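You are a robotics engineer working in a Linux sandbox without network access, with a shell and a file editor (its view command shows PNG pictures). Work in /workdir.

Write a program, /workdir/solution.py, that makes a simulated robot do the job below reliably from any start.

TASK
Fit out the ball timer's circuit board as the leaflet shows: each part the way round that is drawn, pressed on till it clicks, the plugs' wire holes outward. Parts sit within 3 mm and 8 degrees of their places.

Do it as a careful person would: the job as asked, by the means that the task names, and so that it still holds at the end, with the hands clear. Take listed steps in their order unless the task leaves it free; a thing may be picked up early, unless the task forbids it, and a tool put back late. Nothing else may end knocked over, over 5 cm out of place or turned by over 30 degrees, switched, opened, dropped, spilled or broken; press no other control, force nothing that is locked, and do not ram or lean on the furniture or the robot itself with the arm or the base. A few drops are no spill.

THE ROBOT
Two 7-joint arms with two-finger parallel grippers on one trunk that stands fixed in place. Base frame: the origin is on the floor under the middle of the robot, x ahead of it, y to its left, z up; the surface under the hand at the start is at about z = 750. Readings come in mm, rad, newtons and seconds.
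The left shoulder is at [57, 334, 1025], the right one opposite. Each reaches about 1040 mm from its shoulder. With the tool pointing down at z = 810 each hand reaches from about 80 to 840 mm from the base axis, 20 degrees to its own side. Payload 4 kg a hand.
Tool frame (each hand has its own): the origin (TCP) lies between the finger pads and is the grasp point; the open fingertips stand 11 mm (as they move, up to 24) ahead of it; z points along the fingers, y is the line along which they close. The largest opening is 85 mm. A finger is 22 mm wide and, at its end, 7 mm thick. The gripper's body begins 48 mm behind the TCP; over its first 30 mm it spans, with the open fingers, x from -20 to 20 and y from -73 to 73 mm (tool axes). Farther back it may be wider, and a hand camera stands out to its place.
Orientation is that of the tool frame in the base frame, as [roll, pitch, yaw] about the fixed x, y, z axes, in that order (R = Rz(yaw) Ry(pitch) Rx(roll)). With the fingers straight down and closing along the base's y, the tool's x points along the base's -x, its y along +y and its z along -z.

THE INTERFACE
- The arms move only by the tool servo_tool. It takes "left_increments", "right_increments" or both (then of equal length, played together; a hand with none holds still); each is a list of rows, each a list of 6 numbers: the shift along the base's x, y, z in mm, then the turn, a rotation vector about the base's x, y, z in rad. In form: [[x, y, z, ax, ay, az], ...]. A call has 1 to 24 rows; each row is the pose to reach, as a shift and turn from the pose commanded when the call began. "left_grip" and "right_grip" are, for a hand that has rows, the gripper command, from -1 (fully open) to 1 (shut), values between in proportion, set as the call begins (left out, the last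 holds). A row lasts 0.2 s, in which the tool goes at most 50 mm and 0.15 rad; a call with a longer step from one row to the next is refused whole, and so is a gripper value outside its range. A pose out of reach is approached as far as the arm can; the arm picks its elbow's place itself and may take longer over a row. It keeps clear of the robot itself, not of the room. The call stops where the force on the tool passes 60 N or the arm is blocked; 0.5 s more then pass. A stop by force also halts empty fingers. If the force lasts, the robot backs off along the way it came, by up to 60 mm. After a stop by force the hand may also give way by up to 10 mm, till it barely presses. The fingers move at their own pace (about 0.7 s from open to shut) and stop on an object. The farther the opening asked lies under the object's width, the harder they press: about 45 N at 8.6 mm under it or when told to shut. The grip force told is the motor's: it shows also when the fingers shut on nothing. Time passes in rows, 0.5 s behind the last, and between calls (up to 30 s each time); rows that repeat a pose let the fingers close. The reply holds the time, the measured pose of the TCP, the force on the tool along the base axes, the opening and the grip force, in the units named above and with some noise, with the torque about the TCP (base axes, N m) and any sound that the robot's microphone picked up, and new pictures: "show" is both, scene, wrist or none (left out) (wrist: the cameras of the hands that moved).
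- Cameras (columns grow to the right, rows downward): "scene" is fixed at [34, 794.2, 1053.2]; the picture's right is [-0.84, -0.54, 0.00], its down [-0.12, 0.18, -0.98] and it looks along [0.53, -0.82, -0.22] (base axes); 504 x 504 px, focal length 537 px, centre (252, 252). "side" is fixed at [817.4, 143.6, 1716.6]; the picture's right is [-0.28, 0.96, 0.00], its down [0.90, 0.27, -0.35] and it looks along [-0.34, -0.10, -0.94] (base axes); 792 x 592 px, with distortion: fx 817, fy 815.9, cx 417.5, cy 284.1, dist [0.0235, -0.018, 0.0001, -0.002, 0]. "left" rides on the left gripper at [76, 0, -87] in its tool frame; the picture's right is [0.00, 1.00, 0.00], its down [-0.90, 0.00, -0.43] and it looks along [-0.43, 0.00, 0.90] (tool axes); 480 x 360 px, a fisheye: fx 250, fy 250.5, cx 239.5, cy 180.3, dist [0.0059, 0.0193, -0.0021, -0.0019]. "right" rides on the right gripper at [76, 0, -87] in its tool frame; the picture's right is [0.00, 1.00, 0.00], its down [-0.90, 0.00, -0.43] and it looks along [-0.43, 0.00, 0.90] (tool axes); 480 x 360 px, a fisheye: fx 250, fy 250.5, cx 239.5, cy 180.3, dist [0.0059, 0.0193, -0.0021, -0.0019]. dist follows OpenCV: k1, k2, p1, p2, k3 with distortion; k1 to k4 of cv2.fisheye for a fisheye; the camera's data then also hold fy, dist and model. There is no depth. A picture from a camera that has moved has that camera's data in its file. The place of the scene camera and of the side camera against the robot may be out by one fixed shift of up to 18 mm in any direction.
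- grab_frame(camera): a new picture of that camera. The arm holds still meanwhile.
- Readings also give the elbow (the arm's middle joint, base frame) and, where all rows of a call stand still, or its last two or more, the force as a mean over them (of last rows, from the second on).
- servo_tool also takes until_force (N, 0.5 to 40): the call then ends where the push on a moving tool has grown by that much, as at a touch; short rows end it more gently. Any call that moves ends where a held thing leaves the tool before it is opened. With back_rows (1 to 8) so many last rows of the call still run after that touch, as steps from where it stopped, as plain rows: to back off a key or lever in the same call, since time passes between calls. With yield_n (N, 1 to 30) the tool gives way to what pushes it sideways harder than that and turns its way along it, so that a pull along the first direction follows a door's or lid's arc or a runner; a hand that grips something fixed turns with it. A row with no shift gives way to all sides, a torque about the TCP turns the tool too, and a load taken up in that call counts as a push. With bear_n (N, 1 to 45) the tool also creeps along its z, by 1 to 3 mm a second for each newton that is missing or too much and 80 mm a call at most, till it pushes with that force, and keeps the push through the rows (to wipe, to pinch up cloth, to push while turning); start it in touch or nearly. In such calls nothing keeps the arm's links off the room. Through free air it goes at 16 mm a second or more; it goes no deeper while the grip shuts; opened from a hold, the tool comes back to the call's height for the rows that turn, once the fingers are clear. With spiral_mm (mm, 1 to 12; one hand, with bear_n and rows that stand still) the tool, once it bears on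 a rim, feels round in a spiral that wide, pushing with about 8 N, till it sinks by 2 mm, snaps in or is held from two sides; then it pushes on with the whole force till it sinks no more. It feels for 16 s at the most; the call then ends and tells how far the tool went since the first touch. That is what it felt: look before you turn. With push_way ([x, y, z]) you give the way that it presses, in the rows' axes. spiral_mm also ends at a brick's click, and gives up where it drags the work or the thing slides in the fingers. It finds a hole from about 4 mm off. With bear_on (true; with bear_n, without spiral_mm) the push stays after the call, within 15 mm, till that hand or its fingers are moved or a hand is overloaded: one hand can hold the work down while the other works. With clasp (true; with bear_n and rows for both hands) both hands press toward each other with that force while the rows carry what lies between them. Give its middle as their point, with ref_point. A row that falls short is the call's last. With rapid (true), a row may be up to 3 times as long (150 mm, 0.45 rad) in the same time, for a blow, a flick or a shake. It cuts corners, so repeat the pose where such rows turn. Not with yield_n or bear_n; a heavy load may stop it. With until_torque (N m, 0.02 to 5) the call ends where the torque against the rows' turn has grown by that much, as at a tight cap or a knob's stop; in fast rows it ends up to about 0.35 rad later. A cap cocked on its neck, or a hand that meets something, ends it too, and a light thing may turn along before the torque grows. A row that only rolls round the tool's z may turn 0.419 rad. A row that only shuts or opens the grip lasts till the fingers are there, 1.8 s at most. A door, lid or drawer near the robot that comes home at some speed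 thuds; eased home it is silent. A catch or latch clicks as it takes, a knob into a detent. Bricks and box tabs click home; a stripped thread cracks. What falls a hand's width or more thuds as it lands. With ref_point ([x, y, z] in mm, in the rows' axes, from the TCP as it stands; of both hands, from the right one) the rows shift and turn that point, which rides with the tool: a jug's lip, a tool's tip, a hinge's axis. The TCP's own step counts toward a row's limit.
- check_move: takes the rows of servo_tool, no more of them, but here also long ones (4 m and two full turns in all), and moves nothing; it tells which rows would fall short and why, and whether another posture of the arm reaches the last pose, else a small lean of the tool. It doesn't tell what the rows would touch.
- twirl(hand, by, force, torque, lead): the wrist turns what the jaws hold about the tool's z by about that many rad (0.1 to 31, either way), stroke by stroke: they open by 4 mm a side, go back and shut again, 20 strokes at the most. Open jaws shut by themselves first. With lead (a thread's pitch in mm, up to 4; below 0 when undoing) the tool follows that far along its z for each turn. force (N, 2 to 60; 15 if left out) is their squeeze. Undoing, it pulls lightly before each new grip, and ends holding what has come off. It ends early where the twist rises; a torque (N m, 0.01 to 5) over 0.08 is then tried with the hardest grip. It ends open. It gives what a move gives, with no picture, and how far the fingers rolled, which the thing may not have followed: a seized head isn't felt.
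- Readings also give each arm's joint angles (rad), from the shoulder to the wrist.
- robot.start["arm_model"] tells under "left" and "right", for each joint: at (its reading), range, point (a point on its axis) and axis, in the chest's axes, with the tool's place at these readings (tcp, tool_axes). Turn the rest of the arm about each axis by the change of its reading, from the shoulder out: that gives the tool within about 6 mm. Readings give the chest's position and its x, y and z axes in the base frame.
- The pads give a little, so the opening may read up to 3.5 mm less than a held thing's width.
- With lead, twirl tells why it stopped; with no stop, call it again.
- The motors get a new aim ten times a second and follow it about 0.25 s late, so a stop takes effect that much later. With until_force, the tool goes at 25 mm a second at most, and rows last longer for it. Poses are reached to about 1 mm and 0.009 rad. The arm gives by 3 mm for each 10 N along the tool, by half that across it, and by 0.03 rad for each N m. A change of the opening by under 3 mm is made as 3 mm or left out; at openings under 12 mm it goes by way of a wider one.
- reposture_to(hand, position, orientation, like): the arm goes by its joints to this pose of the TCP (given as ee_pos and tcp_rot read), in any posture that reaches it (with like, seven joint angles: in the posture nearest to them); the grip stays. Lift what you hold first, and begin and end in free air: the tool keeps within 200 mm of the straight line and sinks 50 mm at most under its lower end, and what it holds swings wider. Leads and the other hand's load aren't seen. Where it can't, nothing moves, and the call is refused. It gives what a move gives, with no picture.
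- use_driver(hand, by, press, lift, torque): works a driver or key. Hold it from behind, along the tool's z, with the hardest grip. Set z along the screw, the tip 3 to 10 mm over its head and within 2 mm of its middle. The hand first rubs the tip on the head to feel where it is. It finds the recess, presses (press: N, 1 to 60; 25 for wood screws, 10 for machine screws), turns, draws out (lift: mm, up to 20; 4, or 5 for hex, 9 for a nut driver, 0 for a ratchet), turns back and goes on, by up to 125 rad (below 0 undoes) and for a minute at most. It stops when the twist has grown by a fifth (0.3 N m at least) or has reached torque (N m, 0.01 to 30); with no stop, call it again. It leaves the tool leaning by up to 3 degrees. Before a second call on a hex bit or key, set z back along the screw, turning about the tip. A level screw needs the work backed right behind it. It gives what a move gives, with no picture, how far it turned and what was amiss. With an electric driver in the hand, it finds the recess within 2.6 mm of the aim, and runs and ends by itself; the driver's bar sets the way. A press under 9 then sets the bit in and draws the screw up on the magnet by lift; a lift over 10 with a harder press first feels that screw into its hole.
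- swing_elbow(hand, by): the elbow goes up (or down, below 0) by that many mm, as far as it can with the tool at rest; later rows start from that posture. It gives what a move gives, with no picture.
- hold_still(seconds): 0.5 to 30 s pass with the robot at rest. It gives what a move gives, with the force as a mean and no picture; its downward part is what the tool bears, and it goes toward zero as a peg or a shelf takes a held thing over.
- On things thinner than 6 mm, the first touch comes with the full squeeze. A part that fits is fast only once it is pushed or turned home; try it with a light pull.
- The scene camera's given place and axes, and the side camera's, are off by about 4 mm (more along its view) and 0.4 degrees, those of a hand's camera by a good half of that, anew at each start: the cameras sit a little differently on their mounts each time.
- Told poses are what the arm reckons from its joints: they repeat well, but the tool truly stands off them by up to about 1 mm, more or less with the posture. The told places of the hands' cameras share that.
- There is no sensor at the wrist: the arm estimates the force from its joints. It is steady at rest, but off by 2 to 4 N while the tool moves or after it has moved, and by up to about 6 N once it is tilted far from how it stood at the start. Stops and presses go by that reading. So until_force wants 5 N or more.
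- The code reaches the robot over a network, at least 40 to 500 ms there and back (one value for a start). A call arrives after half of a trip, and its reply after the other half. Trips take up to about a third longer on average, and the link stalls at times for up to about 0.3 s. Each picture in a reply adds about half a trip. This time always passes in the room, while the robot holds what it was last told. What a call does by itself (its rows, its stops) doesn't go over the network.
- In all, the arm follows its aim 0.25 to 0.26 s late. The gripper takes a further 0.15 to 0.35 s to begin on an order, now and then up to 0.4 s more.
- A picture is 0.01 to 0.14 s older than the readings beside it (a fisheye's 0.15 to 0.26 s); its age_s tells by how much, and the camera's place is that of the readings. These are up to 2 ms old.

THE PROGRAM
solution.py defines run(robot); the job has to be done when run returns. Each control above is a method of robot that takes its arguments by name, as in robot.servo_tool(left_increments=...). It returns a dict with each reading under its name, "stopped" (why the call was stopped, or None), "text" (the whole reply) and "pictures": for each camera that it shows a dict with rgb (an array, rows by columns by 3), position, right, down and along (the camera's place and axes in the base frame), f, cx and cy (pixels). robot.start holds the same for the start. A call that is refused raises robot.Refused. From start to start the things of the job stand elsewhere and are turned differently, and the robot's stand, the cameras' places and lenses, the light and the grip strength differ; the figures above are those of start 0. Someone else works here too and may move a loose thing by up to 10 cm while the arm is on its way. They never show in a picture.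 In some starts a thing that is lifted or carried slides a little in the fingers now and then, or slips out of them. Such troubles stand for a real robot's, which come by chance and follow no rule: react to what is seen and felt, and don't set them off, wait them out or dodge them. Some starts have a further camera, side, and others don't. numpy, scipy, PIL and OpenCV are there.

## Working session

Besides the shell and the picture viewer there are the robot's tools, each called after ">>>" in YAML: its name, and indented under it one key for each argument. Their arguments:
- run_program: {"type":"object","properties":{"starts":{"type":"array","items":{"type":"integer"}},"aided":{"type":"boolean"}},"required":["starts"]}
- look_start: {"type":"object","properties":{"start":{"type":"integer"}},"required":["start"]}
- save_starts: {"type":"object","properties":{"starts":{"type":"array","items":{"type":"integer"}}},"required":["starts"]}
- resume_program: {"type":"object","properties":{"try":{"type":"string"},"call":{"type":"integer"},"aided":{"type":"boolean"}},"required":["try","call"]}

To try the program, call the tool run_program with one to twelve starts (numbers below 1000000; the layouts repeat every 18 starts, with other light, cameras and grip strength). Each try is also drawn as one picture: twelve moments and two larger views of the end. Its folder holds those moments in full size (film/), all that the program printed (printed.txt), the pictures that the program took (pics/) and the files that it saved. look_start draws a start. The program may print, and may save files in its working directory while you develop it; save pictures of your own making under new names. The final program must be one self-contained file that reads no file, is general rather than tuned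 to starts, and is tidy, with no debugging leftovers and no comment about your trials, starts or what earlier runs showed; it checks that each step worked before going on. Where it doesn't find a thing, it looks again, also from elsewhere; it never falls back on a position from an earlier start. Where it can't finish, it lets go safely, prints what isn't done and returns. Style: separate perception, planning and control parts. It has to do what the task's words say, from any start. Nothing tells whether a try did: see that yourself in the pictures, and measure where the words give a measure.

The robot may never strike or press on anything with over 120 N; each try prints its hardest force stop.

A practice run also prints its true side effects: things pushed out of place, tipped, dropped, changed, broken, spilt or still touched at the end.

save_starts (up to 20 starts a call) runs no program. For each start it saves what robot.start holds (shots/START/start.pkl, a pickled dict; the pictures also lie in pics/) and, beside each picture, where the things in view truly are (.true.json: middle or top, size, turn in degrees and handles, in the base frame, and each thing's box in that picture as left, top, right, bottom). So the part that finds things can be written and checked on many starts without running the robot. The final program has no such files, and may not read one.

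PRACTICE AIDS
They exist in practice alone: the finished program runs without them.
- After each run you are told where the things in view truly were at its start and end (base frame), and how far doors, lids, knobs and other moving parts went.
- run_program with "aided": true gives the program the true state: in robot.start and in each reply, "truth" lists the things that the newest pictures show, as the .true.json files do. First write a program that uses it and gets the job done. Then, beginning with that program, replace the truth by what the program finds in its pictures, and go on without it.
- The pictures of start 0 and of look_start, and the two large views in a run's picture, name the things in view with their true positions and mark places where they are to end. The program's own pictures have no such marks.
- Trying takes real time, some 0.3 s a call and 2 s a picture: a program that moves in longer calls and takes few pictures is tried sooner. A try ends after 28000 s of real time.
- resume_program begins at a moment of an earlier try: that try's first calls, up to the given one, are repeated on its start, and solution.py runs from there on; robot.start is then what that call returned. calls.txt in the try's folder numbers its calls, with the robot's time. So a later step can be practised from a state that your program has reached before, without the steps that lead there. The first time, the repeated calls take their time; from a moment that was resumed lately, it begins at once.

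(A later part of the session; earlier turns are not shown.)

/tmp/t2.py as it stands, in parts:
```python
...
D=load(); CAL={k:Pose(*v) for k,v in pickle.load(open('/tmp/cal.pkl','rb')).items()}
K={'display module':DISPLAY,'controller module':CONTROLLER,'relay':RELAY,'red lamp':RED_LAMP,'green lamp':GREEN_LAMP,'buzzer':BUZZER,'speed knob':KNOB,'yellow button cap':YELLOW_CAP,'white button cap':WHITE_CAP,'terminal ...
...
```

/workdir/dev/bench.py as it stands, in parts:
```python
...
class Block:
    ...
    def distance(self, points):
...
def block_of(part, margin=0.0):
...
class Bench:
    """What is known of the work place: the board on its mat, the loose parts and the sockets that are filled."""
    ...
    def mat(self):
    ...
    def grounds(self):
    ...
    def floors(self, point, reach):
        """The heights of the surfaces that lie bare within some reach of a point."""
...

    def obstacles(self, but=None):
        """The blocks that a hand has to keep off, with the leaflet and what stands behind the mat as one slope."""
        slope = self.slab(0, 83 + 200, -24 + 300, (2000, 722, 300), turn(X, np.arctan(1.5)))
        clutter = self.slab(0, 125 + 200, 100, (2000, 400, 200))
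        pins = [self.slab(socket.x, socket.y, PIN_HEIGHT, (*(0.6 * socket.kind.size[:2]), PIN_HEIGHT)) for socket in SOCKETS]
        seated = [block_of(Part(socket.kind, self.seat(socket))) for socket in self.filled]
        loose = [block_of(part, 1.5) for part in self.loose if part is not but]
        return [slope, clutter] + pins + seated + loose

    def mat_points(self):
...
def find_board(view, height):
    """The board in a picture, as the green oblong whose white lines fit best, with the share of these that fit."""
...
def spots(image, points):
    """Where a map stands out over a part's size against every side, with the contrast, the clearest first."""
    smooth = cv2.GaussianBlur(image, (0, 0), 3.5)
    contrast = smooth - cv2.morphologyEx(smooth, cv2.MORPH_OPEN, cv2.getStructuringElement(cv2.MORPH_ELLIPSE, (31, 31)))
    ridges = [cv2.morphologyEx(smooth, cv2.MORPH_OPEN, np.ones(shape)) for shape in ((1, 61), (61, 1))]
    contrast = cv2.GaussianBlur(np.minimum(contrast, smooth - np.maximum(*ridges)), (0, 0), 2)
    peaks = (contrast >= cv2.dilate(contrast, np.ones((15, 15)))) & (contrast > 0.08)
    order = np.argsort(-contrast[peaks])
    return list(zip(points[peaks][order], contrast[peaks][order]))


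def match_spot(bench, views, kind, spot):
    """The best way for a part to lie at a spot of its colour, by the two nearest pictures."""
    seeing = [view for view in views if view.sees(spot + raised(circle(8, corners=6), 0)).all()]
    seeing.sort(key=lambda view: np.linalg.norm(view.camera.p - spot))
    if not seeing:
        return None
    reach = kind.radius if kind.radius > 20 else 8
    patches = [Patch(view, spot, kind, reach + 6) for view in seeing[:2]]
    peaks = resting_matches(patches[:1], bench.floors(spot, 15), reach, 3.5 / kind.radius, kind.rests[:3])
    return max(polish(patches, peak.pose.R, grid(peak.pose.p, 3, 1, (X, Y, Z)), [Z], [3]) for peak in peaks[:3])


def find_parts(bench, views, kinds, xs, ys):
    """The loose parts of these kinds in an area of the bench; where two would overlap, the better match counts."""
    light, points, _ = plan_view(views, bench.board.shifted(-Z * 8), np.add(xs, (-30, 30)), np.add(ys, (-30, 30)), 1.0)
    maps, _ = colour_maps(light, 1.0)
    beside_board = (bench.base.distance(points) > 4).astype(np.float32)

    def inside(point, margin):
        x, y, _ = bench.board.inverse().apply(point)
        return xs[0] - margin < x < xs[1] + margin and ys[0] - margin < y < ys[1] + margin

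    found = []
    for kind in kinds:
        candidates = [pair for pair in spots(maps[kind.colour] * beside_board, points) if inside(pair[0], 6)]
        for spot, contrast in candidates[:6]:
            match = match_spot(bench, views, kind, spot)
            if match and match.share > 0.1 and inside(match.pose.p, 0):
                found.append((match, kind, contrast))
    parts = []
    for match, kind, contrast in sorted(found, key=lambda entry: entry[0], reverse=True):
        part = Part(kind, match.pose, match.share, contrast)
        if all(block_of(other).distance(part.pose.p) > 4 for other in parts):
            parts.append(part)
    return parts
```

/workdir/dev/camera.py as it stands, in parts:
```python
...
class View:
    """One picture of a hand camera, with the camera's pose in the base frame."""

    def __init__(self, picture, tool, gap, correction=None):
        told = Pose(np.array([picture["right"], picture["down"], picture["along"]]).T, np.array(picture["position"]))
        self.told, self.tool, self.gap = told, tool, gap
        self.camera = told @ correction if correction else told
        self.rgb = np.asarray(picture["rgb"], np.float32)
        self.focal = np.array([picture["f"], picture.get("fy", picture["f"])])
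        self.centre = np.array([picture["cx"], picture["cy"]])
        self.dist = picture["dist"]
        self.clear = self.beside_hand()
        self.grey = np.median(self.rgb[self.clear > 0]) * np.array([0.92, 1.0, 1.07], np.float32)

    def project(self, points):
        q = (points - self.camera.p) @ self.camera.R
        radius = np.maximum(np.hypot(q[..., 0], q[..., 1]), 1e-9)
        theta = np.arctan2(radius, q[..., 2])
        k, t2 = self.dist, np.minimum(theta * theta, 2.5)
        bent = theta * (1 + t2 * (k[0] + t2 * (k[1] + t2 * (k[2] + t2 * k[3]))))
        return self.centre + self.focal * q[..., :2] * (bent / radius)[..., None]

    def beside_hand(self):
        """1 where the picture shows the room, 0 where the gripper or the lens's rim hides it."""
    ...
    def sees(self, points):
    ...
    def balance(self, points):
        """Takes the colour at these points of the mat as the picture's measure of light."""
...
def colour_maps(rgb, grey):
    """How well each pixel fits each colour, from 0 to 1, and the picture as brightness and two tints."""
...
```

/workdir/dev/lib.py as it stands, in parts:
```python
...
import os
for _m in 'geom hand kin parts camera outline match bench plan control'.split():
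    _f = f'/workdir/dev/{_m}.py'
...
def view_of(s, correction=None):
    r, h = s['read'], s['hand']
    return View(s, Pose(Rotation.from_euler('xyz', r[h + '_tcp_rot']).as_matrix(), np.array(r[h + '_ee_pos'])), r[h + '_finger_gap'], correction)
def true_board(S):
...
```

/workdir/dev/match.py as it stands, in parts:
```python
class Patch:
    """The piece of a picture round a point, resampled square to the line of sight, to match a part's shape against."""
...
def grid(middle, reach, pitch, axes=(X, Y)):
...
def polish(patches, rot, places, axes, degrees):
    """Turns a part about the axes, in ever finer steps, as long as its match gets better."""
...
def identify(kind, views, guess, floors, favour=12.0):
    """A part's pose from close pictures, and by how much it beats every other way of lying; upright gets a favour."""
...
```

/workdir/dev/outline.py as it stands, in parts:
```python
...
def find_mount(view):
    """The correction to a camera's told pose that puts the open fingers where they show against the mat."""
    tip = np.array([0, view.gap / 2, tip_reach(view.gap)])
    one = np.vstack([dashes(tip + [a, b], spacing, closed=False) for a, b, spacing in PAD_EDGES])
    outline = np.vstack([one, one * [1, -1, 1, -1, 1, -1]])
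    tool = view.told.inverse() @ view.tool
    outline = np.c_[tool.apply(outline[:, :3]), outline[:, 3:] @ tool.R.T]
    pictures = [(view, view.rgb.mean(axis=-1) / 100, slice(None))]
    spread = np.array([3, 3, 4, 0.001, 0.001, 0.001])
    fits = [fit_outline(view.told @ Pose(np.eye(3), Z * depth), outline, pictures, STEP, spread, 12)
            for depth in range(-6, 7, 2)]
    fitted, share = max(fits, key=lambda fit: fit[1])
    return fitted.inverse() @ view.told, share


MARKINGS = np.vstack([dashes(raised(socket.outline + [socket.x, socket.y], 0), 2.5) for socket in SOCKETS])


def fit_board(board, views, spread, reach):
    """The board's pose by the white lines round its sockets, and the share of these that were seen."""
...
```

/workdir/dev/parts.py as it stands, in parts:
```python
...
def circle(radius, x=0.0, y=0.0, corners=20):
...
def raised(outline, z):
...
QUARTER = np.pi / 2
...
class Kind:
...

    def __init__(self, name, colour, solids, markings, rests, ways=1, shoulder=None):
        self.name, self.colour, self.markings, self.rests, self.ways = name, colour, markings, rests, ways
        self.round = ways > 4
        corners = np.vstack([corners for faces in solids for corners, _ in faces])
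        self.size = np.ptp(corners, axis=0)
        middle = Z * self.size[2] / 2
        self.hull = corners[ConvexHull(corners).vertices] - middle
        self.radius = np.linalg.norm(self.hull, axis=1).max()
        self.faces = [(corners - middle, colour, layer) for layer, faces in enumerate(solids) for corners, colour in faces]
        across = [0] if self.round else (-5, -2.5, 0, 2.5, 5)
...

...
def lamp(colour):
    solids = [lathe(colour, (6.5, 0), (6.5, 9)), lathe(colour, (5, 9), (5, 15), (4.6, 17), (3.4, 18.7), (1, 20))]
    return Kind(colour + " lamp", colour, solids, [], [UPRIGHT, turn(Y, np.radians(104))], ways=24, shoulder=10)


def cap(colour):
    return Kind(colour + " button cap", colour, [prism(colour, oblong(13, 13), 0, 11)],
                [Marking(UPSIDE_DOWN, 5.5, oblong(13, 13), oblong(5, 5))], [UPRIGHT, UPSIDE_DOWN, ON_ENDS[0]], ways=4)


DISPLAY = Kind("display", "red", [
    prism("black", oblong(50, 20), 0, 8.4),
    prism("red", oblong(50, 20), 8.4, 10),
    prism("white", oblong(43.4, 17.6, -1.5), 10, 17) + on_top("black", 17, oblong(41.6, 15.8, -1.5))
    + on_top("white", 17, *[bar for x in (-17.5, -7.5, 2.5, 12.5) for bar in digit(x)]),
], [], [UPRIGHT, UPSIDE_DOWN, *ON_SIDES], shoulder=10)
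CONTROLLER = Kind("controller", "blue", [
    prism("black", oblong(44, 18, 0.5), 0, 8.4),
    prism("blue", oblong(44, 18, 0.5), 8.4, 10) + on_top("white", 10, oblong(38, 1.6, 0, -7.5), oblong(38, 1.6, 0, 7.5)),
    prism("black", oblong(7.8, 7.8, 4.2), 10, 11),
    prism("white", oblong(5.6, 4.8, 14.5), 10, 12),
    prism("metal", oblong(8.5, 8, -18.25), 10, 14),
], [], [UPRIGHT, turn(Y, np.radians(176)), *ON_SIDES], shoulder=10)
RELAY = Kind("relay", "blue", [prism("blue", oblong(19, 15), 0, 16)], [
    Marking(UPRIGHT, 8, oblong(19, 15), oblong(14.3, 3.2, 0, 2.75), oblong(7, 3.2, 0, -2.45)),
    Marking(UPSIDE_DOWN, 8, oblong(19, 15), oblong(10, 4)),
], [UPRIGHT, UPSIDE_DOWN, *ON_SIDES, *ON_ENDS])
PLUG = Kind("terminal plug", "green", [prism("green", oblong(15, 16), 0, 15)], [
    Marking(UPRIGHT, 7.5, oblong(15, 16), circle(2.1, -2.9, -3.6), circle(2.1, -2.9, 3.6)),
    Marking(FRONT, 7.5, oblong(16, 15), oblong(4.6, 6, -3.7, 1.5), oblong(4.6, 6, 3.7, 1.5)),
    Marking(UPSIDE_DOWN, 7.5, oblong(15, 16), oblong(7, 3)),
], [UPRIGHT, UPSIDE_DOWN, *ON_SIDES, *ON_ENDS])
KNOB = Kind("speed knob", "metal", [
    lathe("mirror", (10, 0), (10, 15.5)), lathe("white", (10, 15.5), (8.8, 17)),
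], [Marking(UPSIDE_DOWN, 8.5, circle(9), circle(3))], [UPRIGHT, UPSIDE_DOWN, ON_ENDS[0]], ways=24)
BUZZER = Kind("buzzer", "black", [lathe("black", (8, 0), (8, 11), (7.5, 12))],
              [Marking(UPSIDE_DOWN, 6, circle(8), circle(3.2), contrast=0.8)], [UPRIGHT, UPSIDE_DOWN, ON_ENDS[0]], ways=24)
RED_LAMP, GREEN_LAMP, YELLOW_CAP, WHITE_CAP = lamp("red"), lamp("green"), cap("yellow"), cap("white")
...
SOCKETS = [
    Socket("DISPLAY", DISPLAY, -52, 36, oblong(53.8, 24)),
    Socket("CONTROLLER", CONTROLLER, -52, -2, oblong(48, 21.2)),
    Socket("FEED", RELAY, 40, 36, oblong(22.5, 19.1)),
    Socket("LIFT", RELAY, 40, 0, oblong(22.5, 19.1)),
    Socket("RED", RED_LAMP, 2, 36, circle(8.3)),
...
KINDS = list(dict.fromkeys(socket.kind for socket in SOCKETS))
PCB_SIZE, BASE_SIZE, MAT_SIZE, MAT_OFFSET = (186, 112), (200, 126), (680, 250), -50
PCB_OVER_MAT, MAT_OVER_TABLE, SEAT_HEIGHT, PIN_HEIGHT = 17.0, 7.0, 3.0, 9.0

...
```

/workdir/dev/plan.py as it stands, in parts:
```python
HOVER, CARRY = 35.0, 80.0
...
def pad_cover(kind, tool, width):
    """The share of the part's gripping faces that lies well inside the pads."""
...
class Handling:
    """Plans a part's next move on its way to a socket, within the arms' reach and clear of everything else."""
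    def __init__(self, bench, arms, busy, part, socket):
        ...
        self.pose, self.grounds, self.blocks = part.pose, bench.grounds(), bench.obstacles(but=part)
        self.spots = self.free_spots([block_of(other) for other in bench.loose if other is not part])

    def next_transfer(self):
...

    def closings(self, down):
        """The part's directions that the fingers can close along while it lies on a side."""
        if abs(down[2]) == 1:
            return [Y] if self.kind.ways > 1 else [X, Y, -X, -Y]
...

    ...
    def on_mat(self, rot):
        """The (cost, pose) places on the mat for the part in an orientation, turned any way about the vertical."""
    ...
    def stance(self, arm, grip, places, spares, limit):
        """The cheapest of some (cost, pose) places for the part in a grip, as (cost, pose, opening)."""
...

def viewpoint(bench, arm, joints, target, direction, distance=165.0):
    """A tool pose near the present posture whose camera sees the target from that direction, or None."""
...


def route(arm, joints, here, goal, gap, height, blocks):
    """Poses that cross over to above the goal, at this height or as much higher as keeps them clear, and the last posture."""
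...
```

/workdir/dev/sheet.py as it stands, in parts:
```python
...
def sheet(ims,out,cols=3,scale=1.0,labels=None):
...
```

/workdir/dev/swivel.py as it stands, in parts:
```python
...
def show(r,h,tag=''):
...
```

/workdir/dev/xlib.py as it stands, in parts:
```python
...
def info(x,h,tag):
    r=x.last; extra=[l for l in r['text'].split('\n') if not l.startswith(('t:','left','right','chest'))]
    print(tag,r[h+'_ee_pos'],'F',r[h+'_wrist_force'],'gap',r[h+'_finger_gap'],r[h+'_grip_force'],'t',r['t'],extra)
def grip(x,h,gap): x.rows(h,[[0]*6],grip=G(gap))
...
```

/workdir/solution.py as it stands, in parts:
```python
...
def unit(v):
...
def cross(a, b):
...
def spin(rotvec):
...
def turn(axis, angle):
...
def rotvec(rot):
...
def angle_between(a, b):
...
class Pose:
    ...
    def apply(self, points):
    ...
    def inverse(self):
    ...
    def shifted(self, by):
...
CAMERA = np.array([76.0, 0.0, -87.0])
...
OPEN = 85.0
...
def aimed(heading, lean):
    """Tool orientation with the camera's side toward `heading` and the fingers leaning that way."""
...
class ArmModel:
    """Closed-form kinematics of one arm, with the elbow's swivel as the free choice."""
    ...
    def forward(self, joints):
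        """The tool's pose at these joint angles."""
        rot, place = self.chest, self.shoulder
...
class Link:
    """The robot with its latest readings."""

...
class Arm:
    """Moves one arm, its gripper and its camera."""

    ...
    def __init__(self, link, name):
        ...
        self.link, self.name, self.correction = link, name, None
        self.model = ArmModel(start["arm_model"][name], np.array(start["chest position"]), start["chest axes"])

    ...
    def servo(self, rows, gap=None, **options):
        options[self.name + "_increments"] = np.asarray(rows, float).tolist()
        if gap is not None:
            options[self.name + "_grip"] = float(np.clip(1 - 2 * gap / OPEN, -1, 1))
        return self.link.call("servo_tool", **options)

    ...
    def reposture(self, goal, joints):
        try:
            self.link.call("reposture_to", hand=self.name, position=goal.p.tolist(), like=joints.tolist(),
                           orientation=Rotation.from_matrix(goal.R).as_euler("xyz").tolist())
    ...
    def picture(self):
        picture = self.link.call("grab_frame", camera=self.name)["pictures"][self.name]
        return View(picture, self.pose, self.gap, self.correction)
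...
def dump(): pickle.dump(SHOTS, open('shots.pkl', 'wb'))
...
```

```bash
cd /workdir/dev; python3 - <<'EOF'
s=open('camera.py').read()
s=s.replace('''    def __init__(self, picture, tool, gap, correction=None):
        told = Pose(np.array([picture["right"], picture["down"], picture["along"]]).T, np.array(picture["position"]))
        self.told, self.tool, self.gap = told, tool, gap
        self.camera = told @ correction if correction else told
''','''    def __init__(self, picture, tool, gap):
        self.told = Pose(np.array([picture["right"], picture["down"], picture["along"]]).T, np.array(picture["position"]))
        self.camera, self.tool, self.gap = self.told, tool, gap
''')
s=s.replace('''    def project(self, points):''','''    def correct(self, shift):
        """Takes the camera to sit off its told place by a shift along its own axes."""
        self.camera = self.told.shifted(self.told.R @ shift)
        self.clear = self.beside_hand()
        return self

    def project(self, points):''')
open('camera.py','w').write(s)
s=open('outline.py').read()
s=s.replace('"""The correction to a camera\'s told pose that puts the open fingers where they show against the mat."""','"""The shift of a camera from its told place that puts the open fingers where they show against the mat."""')
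s=s.replace("return fitted.inverse() @ view.told, share","return (fitted.inverse() @ view.told).p, share")
s=s.replace('''

MARKINGS =''','''

class Mount:
    """Where a hand camera truly sits, as learnt from the pictures that show the open fingers clearly."""

    def __init__(self):
        self.fits = []

    def learn(self, view):
        if view.gap > OPEN - 1:
            self.fits.append(find_mount(view))

    @property
    def clear_fits(self):
        return [shift for shift, share in self.fits if share > 0.93]

    @property
    def shift(self):
        passable = [shift for shift, share in sorted(self.fits, key=lambda fit: -fit[1])[:3] if share > 0.7]
        return np.median(self.clear_fits if len(self.clear_fits) > 2 else passable or [0 * Z], axis=0)


MARKINGS =''')
s=s.replace("MARKINGS","SOCKET_LINES")
open('outline.py','w').write(s)
s=open('lib.py').read()
s=s.replace("r[h + '_finger_gap'], correction)","r[h + '_finger_gap']).correct(0*Z if correction is None else getattr(correction,'p',correction))")
s=s.replace("bench plan control'","bench plan control job'")
open('lib.py','w').write(s)
s=open('match.py').read()
s+='''

def follow_up(kind, view, pose, axis, directions, reach):
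    """Matches a part near a known pose in one picture, free to turn about an axis and shift in two directions."""
    patch = Patch(view, pose.p, kind, reach + 3)
    turning = not (kind.round and abs(axis @ pose.R[:, 2]) > 0.95)
    return polish([patch], pose.R, grid(pose.p, reach, 0.25, directions), [axis], (4, 2, 1) if turning else ())
'''
open('match.py','w').write(s)
s=open('bench.py').read()
s=s.replace("loose = [block_of(part, 1.5) for part in self.loose if part is not but]","loose = [block_of(part, 1.5) for part in self.likely_parts() if part is not but]")
s=s.replace('''    def obstacles(self''','''    def wanted(self, kind):
        return sum(socket.kind is kind and socket not in self.filled for socket in SOCKETS)

    def candidates(self, kind):
        return sorted((part for part in self.loose if part.kind is kind), key=lambda part: -part.quality)

    def likely_parts(self):
        """The loose parts that are taken for real: the clear finds, and the best of each kind that is still wanted."""
        return [part for kind in KINDS for rank, part in enumerate(self.candidates(kind))
                if rank < self.wanted(kind) or part.quality > 0.45]

    def update(self, views, xs, ys):
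        """Replaces what is known of the loose parts in an area by what these pictures show."""
        def hidden(part):
            return not any(view.sees(part.pose.p + raised(circle(8, corners=6), 0)).all() for view in views)

        found = find_parts(self, views, [kind for kind in KINDS if self.wanted(kind)], xs, ys)
        kept = [part for part in self.loose if hidden(part) or not self.within(part.pose.p, xs, ys, -4)]
        self.loose = found + [part for part in kept if all(block_of(new).distance(part.pose.p) > 4 for new in found)]

    def within(self, point, xs, ys, margin=0.0):
        x, y, _ = self.board.inverse().apply(point)
        return xs[0] - margin < x < xs[1] + margin and ys[0] - margin < y < ys[1] + margin

    def area_round(self, point, reach):
        x, y, _ = self.board.inverse().apply(point)
        return np.clip([x - reach, x + reach], *self.PARTS_AREA[0]), np.clip([y - reach, y + reach], *self.PARTS_AREA[1])

    def obstacles(self''')
a=s.index("    def inside(point, margin)"); b=s.index("    found = []\n    for kind in kinds")
s=s[:a].rstrip()+"\n"+s[b:]
s=s.replace("candidates = [pair for pair in spots(maps[kind.colour] * beside_board, points) if inside(pair[0], 6)]\n        for spot, contrast in candidates[:6]:",
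"showing = np.max([maps[colour] for colour in kind.colours], axis=0) * beside_board\n        for spot in [spot for spot in spots(showing, points) if bench.within(spot, xs, ys, 6)][:7]:")
s=s.replace("and inside(match.pose.p, 0):","and bench.within(match.pose.p, xs, ys):").replace("found.append((match, kind, contrast))","found.append((match, kind))")
s=s.replace("for match, kind, contrast in sorted","for match, kind in sorted").replace("match.share, contrast)","match.share)")
s=s.replace("(contrast > 0.08)\n    order = np.argsort(-contrast[peaks])\n    return list(zip(points[peaks][order], contrast[peaks][order]))","(contrast > 0.3)\n    return points[peaks][np.argsort(-contrast[peaks])]")
s=s.replace("against every side, with the contrast, the clearest first","against every side, the clearest first")
open('bench.py','w').write(s)
s=open('parts.py').read()
s=s.replace("def __init__(self, name, colour, solids","def __init__(self, name, colours, solids").replace("self.name, self.colour, self.markings, self.rests, self.ways = name, colour,","self.name, self.colours, self.markings, self.rests, self.ways = name, colours,")
s=s.replace('" lamp", colour,','" lamp", [colour],').replace('" button cap", colour,','" button cap", [colour],')
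for a,b in (('"display", "red"','"display", ["red", "metal", "black"]'),('"controller", "blue"','"controller", ["blue", "black"]'),('"relay", "blue"','"relay", ["blue"]'),('plug", "green"','plug", ["green"]'),('knob", "metal"','knob", ["metal"]'),('"buzzer", "black"','"buzzer", ["black"]')):
    assert a in s; s=s.replace(a,b)
open('parts.py','w').write(s)
s=open('plan.py').read()
s=s.replace("for other in bench.loose if other is not part","for other in bench.likely_parts() if other is not part")
open('plan.py','w').write(s)
EOF
cat > control.py <<'EOF'
class Link:
    """The robot with its latest readings."""

    def __init__(self, robot):
        self.robot, self.readings = robot, robot.start

    def call(self, tool, **arguments):
        reply = getattr(self.robot, tool)(**arguments)
        if "t" in reply:
            self.readings = reply
        return reply


class Arm:
    """Moves one arm, its gripper and its camera."""

    STILL = [[0.0] * 6]

    def __init__(self, link, name):
        start = link.robot.start
        self.link, self.name, self.mount = link, name, Mount()
        self.model = ArmModel(start["arm_model"][name], np.array(start["chest position"]), start["chest axes"])

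    def read(self, what):
        return np.array(self.link.readings[self.name + "_" + what], float)

    @property
    def pose(self):
        return Pose(Rotation.from_euler("xyz", self.read("tcp_rot")).as_matrix(), self.read("ee_pos"))

    @property
    def gap(self):
        return float(self.read("finger_gap"))

    @property
    def joints(self):
        return self.read("joint angles")

    def servo(self, rows, gap=None, **options):
        options[self.name + "_increments"] = np.asarray(rows, float).tolist()
        if gap is not None:
            options[self.name + "_grip"] = float(np.clip(1 - 2 * gap / OPEN, -1, 1))
        return self.link.call("servo_tool", **options)

    def set_gap(self, gap):
        self.servo(self.STILL, gap)

    def follow(self, path, step=45.0, **options):
        """Goes through poses in straight steps; False where the arm stopped or fell short."""
        poses = [self.pose]
        for goal in path:
            last = poses[-1]
            shift, swing = goal.p - last.p, rotvec(goal.R @ last.R.T)
            count = int(np.ceil(max(np.linalg.norm(shift) / step, np.linalg.norm(swing) / 0.125)))
            if np.linalg.norm(shift) + 100 * np.linalg.norm(swing) > 0.2:
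                poses += [Pose(spin(swing * k) @ last.R, last.p + shift * k) for k in np.linspace(0, 1, count + 1)[1:]]
        poses = poses[1:] or poses
        for first in range(0, len(poses), 20):
            here = self.pose
            rows = [np.r_[pose.p - here.p, rotvec(pose.R @ here.R.T)] for pose in poses[first:first + 20]]
            catching_up = int(max(np.linalg.norm(rows[0][:3]) / 49, np.linalg.norm(rows[0][3:]) / 0.148))
            if catching_up > 3:
                return False
            rows[:1] = np.linspace(0, rows[0], catching_up + 2)[1:]
            if self.servo(rows + rows[-1:], **options)["stopped"]:
                return False
        return self.is_at(path[-1], 4)

    def is_at(self, goal, within):
        here = self.pose
        return np.linalg.norm(here.p - goal.p) < within and np.linalg.norm(rotvec(here.R @ goal.R.T)) < within / 100

    def move(self, goal, **options):
        return self.follow([goal], **options)

    def lift(self, by, **options):
        return self.move(self.pose.shifted(Z * by), **options)

    def reposture(self, goal, joints):
        try:
            self.link.call("reposture_to", hand=self.name, position=goal.p.tolist(), like=joints.tolist(),
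                           orientation=Rotation.from_matrix(goal.R).as_euler("xyz").tolist())
        except self.link.robot.Refused:
            return False
        return self.is_at(goal, 4)

    def travel(self, goal, height, blocks, **options):
        """Rises, crosses over to above the goal in a comfortable posture and comes down to it."""
        planned = route(self.model, self.joints, self.pose, goal, options.get("gap", self.gap), height, blocks)
        if not planned:
            return False
        path, wanted = planned
        arrived = self.follow(path, **options)
        if self.link.readings["stopped"]:
            return False
        if not arrived or np.abs(self.joints - wanted).max() > 1.0:
            above = path[-1].shifted(Z * max(0, height + 50 - path[-1].p[2]))
            self.lift(max(0, height + 50 - self.pose.p[2]))
            arrived = self.reposture(above, wanted) or self.reposture(path[-1], wanted) or arrived
        return arrived and (self.is_at(goal, 2) or self.move(goal))

    def picture(self):
        view = View(self.link.call("grab_frame", camera=self.name)["pictures"][self.name], self.pose, self.gap)
        self.mount.learn(view)
        return view.correct(self.mount.shift)

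    def holds(self, width):
        return abs(self.gap - width) < 3.5 and self.read("grip_force") > 5

    def touch_down(self, goal, beyond):
        """Sinks to a pose and up to a little beyond it, slowly at the end; tells how far over it the tool met something."""
        if self.move(goal.shifted(Z * 5), step=5, until_force=8):
            self.move(goal.shifted(-Z * beyond), step=1, until_force=5)
        return self.pose.p[2] - goal.p[2] if self.link.readings["stopped"] else None

    def press(self, force, **options):
        """Bears straight down; True where a click was heard."""
        reply = self.servo(self.STILL * 2, bear_n=force, push_way=[0, 0, -1], **options)
        return any(word in line for line in reply["text"].splitlines() if "heard" in line for word in ("snap", "click"))
EOF
cat > job.py <<'EOF'
class Job:
    """Fits the parts one after the other, looking before each step and checking after it."""

    TRIES, SURE = 12, 18.0

    def __init__(self, robot):
        link = Link(robot)
        self.arms = [Arm(link, "right"), Arm(link, "left")]
        self.bench, self.busy, self.parked = None, self.arms[0], []

    def go(self, arm, goal, **options):
        """Takes an arm to a pose, with the other one out of its way."""
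        for other in self.arms:
            if other is not arm:
                self.park(other)
        self.busy, self.parked = arm, [other for other in self.parked if other is not arm]
        return self.travel(arm, goal, **options)

    def travel(self, arm, goal, **options):
        if not self.bench:
            return arm.travel(goal, TABLE_HEIGHT + 250, [], **options)
        return arm.travel(goal, self.bench.board.p[2] + CARRY, self.bench.grounds() + self.bench.obstacles(), **options)

    def park(self, arm):
        if arm not in self.parked:
            if self.travel(arm, Pose(aimed(0, 0), arm.model.shoulder + [270, 210 * arm.model.side, 35]), gap=OPEN):
                self.parked.append(arm)

    def picture(self, arm):
        view = arm.picture()
        view.balance(self.bench.mat_points())
        return view

    def locate_board(self):
        """Looks over the table from one place after another till the board shows."""
        for ahead, aside in itertools.product((560, 440, 660), (0, 1, -1)):
            arm = self.arms[aside > 0]
            if self.go(arm, camera_at([ahead, 250 * aside, TABLE_HEIGHT + 340], 40), gap=OPEN):
                board, share = find_board(arm.picture(), TABLE_HEIGHT + MAT_OVER_TABLE + PCB_OVER_MAT)
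                if share > 0.5:
                    return board
        return None

    def survey(self, round_):
        """Pictures the whole mat from above, each round from other places, and lists the loose parts."""
        bench, shots = self.bench, []
        back, height = ((-70, 275), (-100, 235), (-40, 235))[round_ % 3]
        for arm in sorted(self.arms, key=lambda arm: arm is not self.busy):
            for aside in (60, 190, 320)[::1 if arm is self.busy else -1]:
                place = bench.board.apply([-arm.model.side * (aside + 30 * (round_ % 3)), back, height])
                if self.go(arm, camera_at(place, 25), gap=OPEN):
                    shots.append((arm, self.picture(arm)))
        views = [view.correct(arm.mount.shift) for arm, view in shots]
        board, share = fit_board(bench.board, views, np.array([4, 4, 4, 0.001, 0.001, 0.02]), 6)
        if share > 0.4:
            bench.board = board
        bench.update(views, *bench.PARTS_AREA)

    def look(self, arm, target, azimuth, slant):
        direction = turn(Z, azimuth) @ turn(Y, np.radians(slant)) @ Z
        tool = viewpoint(self.bench, arm.model, arm.joints, target, direction)
        return [self.picture(arm)] if tool and self.go(arm, tool, gap=OPEN) else []

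    def inspect(self, part, thorough):
        """Looks at a part and its neighbours from close by, from more sides while in doubt; None if it isn't there."""
        bench, kind, place = self.bench, part.kind, part.pose.p
        arm = self.busy if self.busy.model.side * place[1] > -100 else self.arms[int(place[1] > 0)]
        views = self.look(arm, place, QUARTER, 22) + self.look(arm, place, -QUARTER, 22)
        bench.loose.remove(part)
        if not views:
            return None
        bench.update(views, *bench.area_round(place, 65))
        near = [other for other in bench.candidates(kind) if np.linalg.norm(other.pose.p - place) < 25]
        if not near:
            return None
        bench.loose.remove(near[0])
        place, favour = near[0].pose.p, 0 if thorough else 12
        part = identify(kind, views, place, bench.floors(place, 15), favour)
        side = max(part.pose.R.T, key=lambda axis: np.hypot(axis[0], axis[1]))
        for azimuth in np.arctan2(side[1], side[0]) + QUARTER * np.array([0, 2, 1, 3]):
            if part.margin < self.SURE:
                views += self.look(arm, part.pose.p, azimuth, 48)
                part = identify(kind, views, part.pose.p, bench.floors(place, 15), favour)
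        bench.loose.append(part)
        return part

    def pick(self, arm, part, transfer):
        """Takes a part up after a last look at it; False, with the hand open and raised, where that fails."""
        source, grip = transfer.source, transfer.grip
        if not self.go(arm, (source @ grip.pose).shifted(Z * HOVER), gap=OPEN):
            return False
        match = follow_up(part.kind, self.picture(arm), source, Z, (X, Y), 6)
        if match.share < 0.5 * part.quality or np.linalg.norm(match.pose.p - source.p) > 4:
            return False
        goal = match.pose @ grip.pose
        arm.move(goal.shifted(Z * HOVER), gap=transfer.opening)
        arm.set_gap(transfer.opening)
        met = arm.touch_down(goal, 0)
        if met is None or met < 3:
            if met is not None:
                arm.lift(0.8)
            arm.set_gap(0)
            if arm.holds(grip.width):
                arm.lift(HOVER, step=10)
                return True
            arm.set_gap(transfer.opening)
        arm.lift(HOVER, step=10)
        return False

    def put_down(self, arm, part, target, grip):
        """Sets a held part on the mat and lets go of it."""
        goal = target @ grip.pose
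        if self.go(arm, goal.shifted(Z * 25)) and arm.holds(grip.width):
            arm.touch_down(goal, 8)
            arm.lift(0.5)
        self.let_go(arm, part, grip)

    def let_go(self, arm, part, grip):
        part.pose = arm.pose @ grip.pose.inverse()
        part.pose = Pose(part.pose.R, np.r_[part.pose.p[:2], self.bench.board.p[2] - 8])
        arm.set_gap(grip.width + 9)
        arm.lift(HOVER, step=10)

    def seat(self, arm, part, transfer):
        """Presses a held part on to its socket till it clicks and lets go; False, still holding it, where it doesn't."""
        bench, grip = self.bench, transfer.grip
        if not (self.go(arm, (transfer.target @ grip.pose).shifted(Z * 25)) and arm.holds(grip.width)):
            return False
        view, tool = self.picture(arm), arm.pose
        board, share = fit_board(bench.board, [view], np.array([1.5, 1.5, 0.5, 0.001, 0.001, 0.002]), 6)
        target = board @ bench.board.inverse() @ transfer.target if share > 0.4 else transfer.target
        held = tool @ grip.pose.inverse()
        across = unit(cross(tool.R[:, 1], held.p - view.camera.p))
        match = follow_up(part.kind, view, held, tool.R[:, 1], (across, tool.R[:, 1]), 6)
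        goal = target @ grip.pose
        start = goal.shifted(Z * (PIN_HEIGHT - SEAT_HEIGHT + 3))
        arm.move(start.shifted(Z * 4), step=5, until_force=8)
        arm.move(start, step=2, until_force=8)
        clicked = arm.press(25, spiral_mm=4)
        if not clicked and arm.pose.p[2] - goal.p[2] < 4:
            clicked = arm.press(38)
        if clicked:
            arm.set_gap(grip.width + 7)
        arm.lift(HOVER, step=10)
        return clicked

    def fit(self, socket):
        """Gets a part of the right kind on to a socket, by way of the mat where it has to be turned or handed over."""
        bench, surveys, thorough = self.bench, 0, False
        for _ in range(self.TRIES):
            if not bench.candidates(socket.kind):
                if surveys == 3:
                    break
                self.survey(surveys)
                surveys += 1
                continue
            part = self.inspect(bench.candidates(socket.kind)[0], thorough)
            if not part:
                continue
            handling = Handling(bench, [arm.model for arm in self.arms], self.busy.model, part, socket)
            transfer = handling.next_transfer()
            if not transfer:
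                bench.loose.remove(part)
                continue
            arm = next(arm for arm in self.arms if arm.model is transfer.arm)
            if not self.pick(arm, part, transfer):
                continue
            part.quality = 1.0
            if not transfer.seats:
                self.put_down(arm, part, transfer.target, transfer.grip)
            elif self.seat(arm, part, transfer):
                bench.loose.remove(part)
                bench.filled.append(socket)
                return
            elif arm.holds(transfer.grip.width):
                thorough = True
                self.put_down(arm, part, handling.way_back(transfer), transfer.grip)
            else:
                self.let_go(arm, part, transfer.grip)

    def run(self):
        board = self.locate_board()
        if board:
            self.bench = Bench(board)
            for socket in SOCKETS:
                self.fit(socket)
        for arm in self.arms:
            self.park(arm)
        missing = [socket for socket in SOCKETS if not board or socket not in self.bench.filled]
        for socket in missing:
            print(f"Not done: the {socket.kind.name} at {socket.label}.")
        if not missing:
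            print("All parts are fitted.")


def run(robot):
    Job(robot).run()
EOF
python3 - <<'EOF'
s=open('/workdir/dev/plan.py').read()
s=s.replace('''    def closings(self, down):''','''    def way_back(self, transfer):
        """Where a part that is held for its socket can be set down instead."""
        places = sorted(self.on_mat(transfer.target.R), key=lambda place: place[0])
        places = [(cost + 0.2 * angle_between(pose.R[:, 0], transfer.target.R[:, 0]), pose) for cost, pose in places]
        return self.stance(transfer.arm, transfer.grip, sorted(places, key=lambda place: place[0]), [9], np.inf)[1] or transfer.source

    def closings(self, down):''')
s=s.replace('''def viewpoint(''','''def camera_at(place, degrees):
    """The tool pose, leaning away from the robot, that has its camera at a place."""
    rot = aimed(0, np.radians(degrees))
    return Pose(rot, place - rot @ CAMERA)


def viewpoint(''')
open('/workdir/dev/plan.py','w').write(s)
s=open('/workdir/dev/parts.py').read()
s=s.replace("PCB_OVER_MAT, MAT_OVER_TABLE, SEAT_HEIGHT, PIN_HEIGHT = 17.0, 7.0, 3.0, 9.0","TABLE_HEIGHT, MAT_OVER_TABLE, PCB_OVER_MAT, SEAT_HEIGHT, PIN_HEIGHT = 750.0, 7.0, 17.0, 3.0, 9.0")
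open('/workdir/dev/parts.py','w').write(s)
EOF
cat > log.py <<'EOF'


import pickle, time, traceback
np.set_printoptions(suppress=True, precision=1, linewidth=200)
SHOTS, TAG, LOG, JOB, LAST = [], [''], open('log.txt', 'w'), [None], [None]
NAMES = {'display module': DISPLAY, 'controller module': CONTROLLER, 'relay': RELAY, 'red lamp': RED_LAMP, 'green lamp': GREEN_LAMP,
         'buzzer': BUZZER, 'speed knob': KNOB, 'yellow button cap': YELLOW_CAP, 'white button cap': WHITE_CAP, 'terminal plug': PLUG}
def L(*a):
    print(f"{JOB[0].arms[0].link.readings['t']:.0f}" if JOB[0] else '', *a, file=LOG, flush=True)
def _err(kind, pose):
    T = [t for t in LAST[0] or [] if NAMES.get(t['name']) is kind]
    tilt = np.degrees(angle_between(pose.R[:, 2], Z))
    if not T: return f'tilt {tilt:.0f} at {pose.p}'
    t = min(T, key=lambda t: np.linalg.norm(pose.p - t['centre'])); per = 360 / kind.ways
    dy = 0 if kind.round or t['tilt'] > 45 else (np.degrees(np.arctan2(pose.R[1, 0], pose.R[0, 0])) - t['yaw'] + per / 2) % per - per / 2
    return f"err {pose.p - t['centre']} tilt {tilt:.0f}/{t['tilt']} dyaw {dy:.0f}"
def _wrap(owner, name, after, before=None):
    raw = owner[name] if isinstance(owner, dict) else getattr(owner, name)
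    def f(*a, **k):
        if before: before(*a, **k)
        r = raw(*a, **k); after(r, *a, **k); return r
    owner.__setitem__(name, f) if isinstance(owner, dict) else setattr(owner, name, f)
def _call(r, self, tool, **a):
    if tool == 'grab_frame':
        pic = dict(r['pictures'][a['camera']]); LAST[0] = r.get('truth')
        b = JOB[0].bench
        pic.update(hand=a['camera'], tag=TAG[0], truth=r.get('truth'), board=b and (b.board.R, b.board.p),
            shift=[x for x in JOB[0].arms if x.name == a['camera']][0].mount.shift,
            read={k: v for k, v in self.readings.items() if k not in ('pictures', 'truth', 'arm_model', 'text')})
        SHOTS.append(pic)
    else:
        heard = [l for l in r['text'].splitlines() if 'heard' in l]
        if tool == 'reposture_to': L('   reposture')
        if (r['stopped'] and 'as much as was asked' not in r['stopped']) or heard or 'bear_n' in a:
            L('   >', a.get('bear_n', ''), (r['stopped'] or '')[:230], heard, *[l[:200] for l in r['text'].splitlines() if 'first touch' in l and l != r['stopped']][:0])
def _lean(R): return np.degrees(np.arctan2(R[2, 0], -R[2, 2]))
def _plan(p, self):
    if not p: return L('  PLAN none')
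    a, b = p.source @ p.grip.pose, p.target @ p.grip.pose; PLAN[0] = p
    L(f"  plan {'L' if p.arm.side > 0 else 'R'} {'seat' if p.seats else 'stage'} lean {_lean(a.R):.0f}>{_lean(b.R):.0f} w{p.grip.width:.0f}+{p.opening - p.grip.width:.0f} cost {p.cost:.1f} cover {pad_cover(self.kind, p.grip.pose, p.grip.width):.2f} to {p.target.p}")
PLAN = [None]
def _tag(t): return lambda *a, **k: TAG.__setitem__(0, t)
def _follow(m, kind, view, pose, axis, *a):
    L(f"   {TAG[0]} #{len(SHOTS) - 1} q {m.share:.2f} moved {(m.pose.p - pose.p) @ view.tool.R} turn {np.degrees(rotvec(m.pose.R @ pose.R.T) @ axis):.0f} | was", _err(kind, pose), '| now', _err(kind, m.pose))
    SHOTS[-1].update(kind=kind.name, expect=(pose.R, pose.p))
def _board(r, board, views, *a):
    T = [t for t in LAST[0] or [] if t['name'] == 'timer circuit board']
    L(f"   board share {r[1]:.2f} moved {r[0].p - board.p} yaw {np.degrees(np.arctan2(r[0].R[1, 0], r[0].R[0, 0])):.1f}", 'err' if T else 'at', r[0].p - ([*T[0]['centre'][:2], 774] if T else 0))
G = globals()
_wrap(Link, 'call', _call)
_wrap(Handling, 'next_transfer', _plan)
_wrap(G, 'identify', lambda p, kind, views, *a: L(f"  ident #{len(SHOTS) - 1} n{len(views)} q {p.quality:.2f} margin {p.margin:.0f}", _err(kind, p.pose)))
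_wrap(G, 'follow_up', _follow)
_wrap(G, 'fit_board', _board)
_wrap(Job, 'fit', lambda r, self, s: s in self.bench.filled or L('FAILED', s.label), lambda self, s: L('==', s.label))
_wrap(Job, 'survey', lambda r, self, *a: L('  survey', [f'{p.kind.name[:5]}{p.quality:.2f}' for p in self.bench.loose], [(x.mount.shift, len(x.mount.clear_fits)) for x in self.arms]), _tag('survey'))
_wrap(Job, 'inspect', lambda r, self, part, *a: r or L('  NOT THERE', part.pose.p, part.quality), _tag('inspect'))
_wrap(Job, 'pick', lambda r, self, arm, *a: L('   picked' if r else '   PICK FAILED', f'gap {arm.gap:.1f}'), _tag('pick'))
_wrap(Job, 'seat', lambda r, self, arm, *a: r or L('   SEAT FAILED', f'gap {arm.gap:.1f}'), _tag('seat'))
_wrap(Job, 'go', lambda r, self, arm, goal, **k: r or L('   GO FAILED', arm.name, goal.p, arm.pose.p))
_wrap(Arm, 'touch_down', lambda r, self, goal, beyond: (r is not None or beyond) and L('   touch', r if r is None else round(r, 1), f'gap {self.gap:.1f}'))
_wrap(Arm, 'press', lambda r, self, force, **k: L('   pressed', r, 'off', self.pose.p - (PLAN[0].target @ PLAN[0].grip.pose).p, 'turn', np.degrees(rotvec(self.pose.R @ (PLAN[0].target @ PLAN[0].grip.pose).R.T)), f'gap {self.gap:.1f}'))
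def run(robot):
    t0 = time.time(); JOB[0] = Job(robot)
    try: JOB[0].run()
    except Exception: print(traceback.format_exc()[-1500:])
    L('end real', round(time.time() - t0), 'pics', len(SHOTS), [(x.mount.shift, len(x.mount.clear_fits)) for x in JOB[0].arms])
    pickle.dump(SHOTS, open('shots.pkl', 'wb'))
EOF
cat > mk.sh <<'EOF'
#!/bin/bash
# mk.sh [final]
cd /workdir/dev
python3 - "$1" <<'PY'
import sys
names='geom hand kin parts camera outline match bench plan control job'.split()
s='\n\n\n'.join(open(n+'.py').read().strip() for n in names)+'\n'
if sys.argv[1]!='final': s+=open('log.py').read()
open('../solution.py','w').write(s); compile(s,'s','exec'); print(len(s.splitlines()),'lines')
PY
EOF
./mk.sh; python3 /tmp/t9.py | grep -v board | cut -c1-200; df -h /workdir | tail -1
```

```text
1506 lines
   con0.39/0.00 rel0.80/0.00 ter0.79/0.00 ter0.84/0.00 spe0.83/0.00 rel0.70/0.00 whi0.90/0.00 red0.84/0.00 yel0.80/0.00 gre0.68/0.00 buz0.68/0.00 11s
   FALSE ['buzzer0.10/0.00[-356.  -51.]'] MISSED [('display', (634.0, 262.0, 763.0))]
   dis0.27/0.00 rel0.74/0.00 ter0.76/0.00 rel0.72/0.00 whi0.91/0.00 ter0.66/0.00 spe0.67/0.00 con0.22/0.00 gre0.72/0.00 yel0.67/0.00 red0.64/0.00 buz0.21/0.00 11s
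   FALSE [] MISSED []
   dis0.35/0.00 rel0.77/0.00 con0.34/0.00 ter0.84/0.00 ter0.83/0.00 spe0.93/0.00 rel0.62/0.00 red0.83/0.00 gre0.81/0.00 yel0.86/0.00 buz0.52/0.00 whi0.47/0.00 9s
   FALSE [] MISSED []
   dis0.34/0.00 con0.40/0.00 rel0.79/0.00 ter0.80/0.00 rel0.58/0.00 whi0.85/0.00 spe0.73/0.00 red0.82/0.00 gre0.75/0.00 yel0.63/0.00 ter0.34/0.00 buz0.42/0.00 10s
   FALSE [] MISSED []
   con0.42/0.00 dis0.31/0.00 rel0.76/0.00 rel0.79/0.00 ter0.83/0.00 spe0.87/0.00 red0.83/0.00 whi0.79/0.00 yel0.81/0.00 ter0.49/0.00 buz0.67/0.00 gre0.37/0.00 11s
   FALSE [] MISSED []
   dis0.30/0.00 rel0.80/0.00 rel0.81/0.00 ter0.88/0.00 spe0.94/0.00 ter0.79/0.00 red0.88/0.00 yel0.83/0.00 con0.24/0.00 buz0.76/0.00 whi0.66/0.00 gre0.23/0.00 12s
   FALSE [] MISSED []
   ter0.82/0.00 ter0.80/0.00 dis0.25/0.00 con0.31/0.00 rel0.73/0.00 rel0.72/0.00 yel0.82/0.00 red0.67/0.00 spe0.59/0.00 buz0.51/0.00 whi0.44/0.00 gre0.11/0.00 11s
   FALSE [] MISSED []
   dis0.34/0.00 rel0.79/0.00 con0.28/0.00 rel0.56/0.00 red0.88/0.00 whi0.79/0.00 yel0.84/0.00 ter0.45/0.00 buz0.55/0.00 gre0.49/0.00 ter0.31/0.00 spe0.26/0.00 12s
   FALSE ['contro0.13/0.00[-180. -131.]'] MISSED []
   con0.35/0.00 ter0.85/0.00 dis0.24/0.00 rel0.72/0.00 rel0.60/0.00 red0.91/0.00 ter0.68/0.00 gre0.76/0.00 yel0.71/0.00 spe0.48/0.00 whi0.40/0.00 buz0.33/0.00 12s
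   FALSE [] MISSED []
   con0.35/0.00 ter0.86/0.00 rel0.72/0.00 ter0.82/0.00 spe0.89/0.00 rel0.66/0.00 dis0.20/0.00 whi0.92/0.00 gre0.84/0.00 yel0.74/0.00 red0.64/0.00 buz0.63/0.00 11s
   FALSE [] MISSED []
/dev/vda        252G  1.9G   80G   3% /
```

```bash
cd /workdir; cat > /tmp/t10.py <<'EOF'
__name__='x'; exec(open('/tmp/t2.py').read())
ims=[];lab=[]
for r,S in D.items():
  for name in ('display module','controller module'):
    if r[9:] not in ('19','26','33','32'): continue
    B=true_board(S); bench=Bench(B); V=[view_of(s,CAL[r,s['hand']]) for s in S if s['tag']=='survey']
    for w in V: w.balance(bench.mat_points())
    t=[t for s in S if s['tag']=='survey' for t in s['truth'] if t['name']==name][0]; c=np.array(t['centre'])
    v=min(V,key=lambda v:np.linalg.norm(v.camera.p-c)); p=Patch(v,c,K[name],4)
    maps,_=colour_maps(p.rgb,v.grey); n=150
    ims.append(cv2.resize(p.rgb.clip(0,255).astype(np.uint8),(n,n))); lab.append(r[9:])
    for m in ('white','black','metal','red' if 'dis' in name else 'blue'): ims.append(cv2.resize(np.dstack([maps[m]*255]*3).astype(np.uint8),(n,n))); lab.append(m)
sheet(ims,'/tmp/s.png',10,1,lab)
EOF
python3 /tmp/t10.py
```

```text
(no output)
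```

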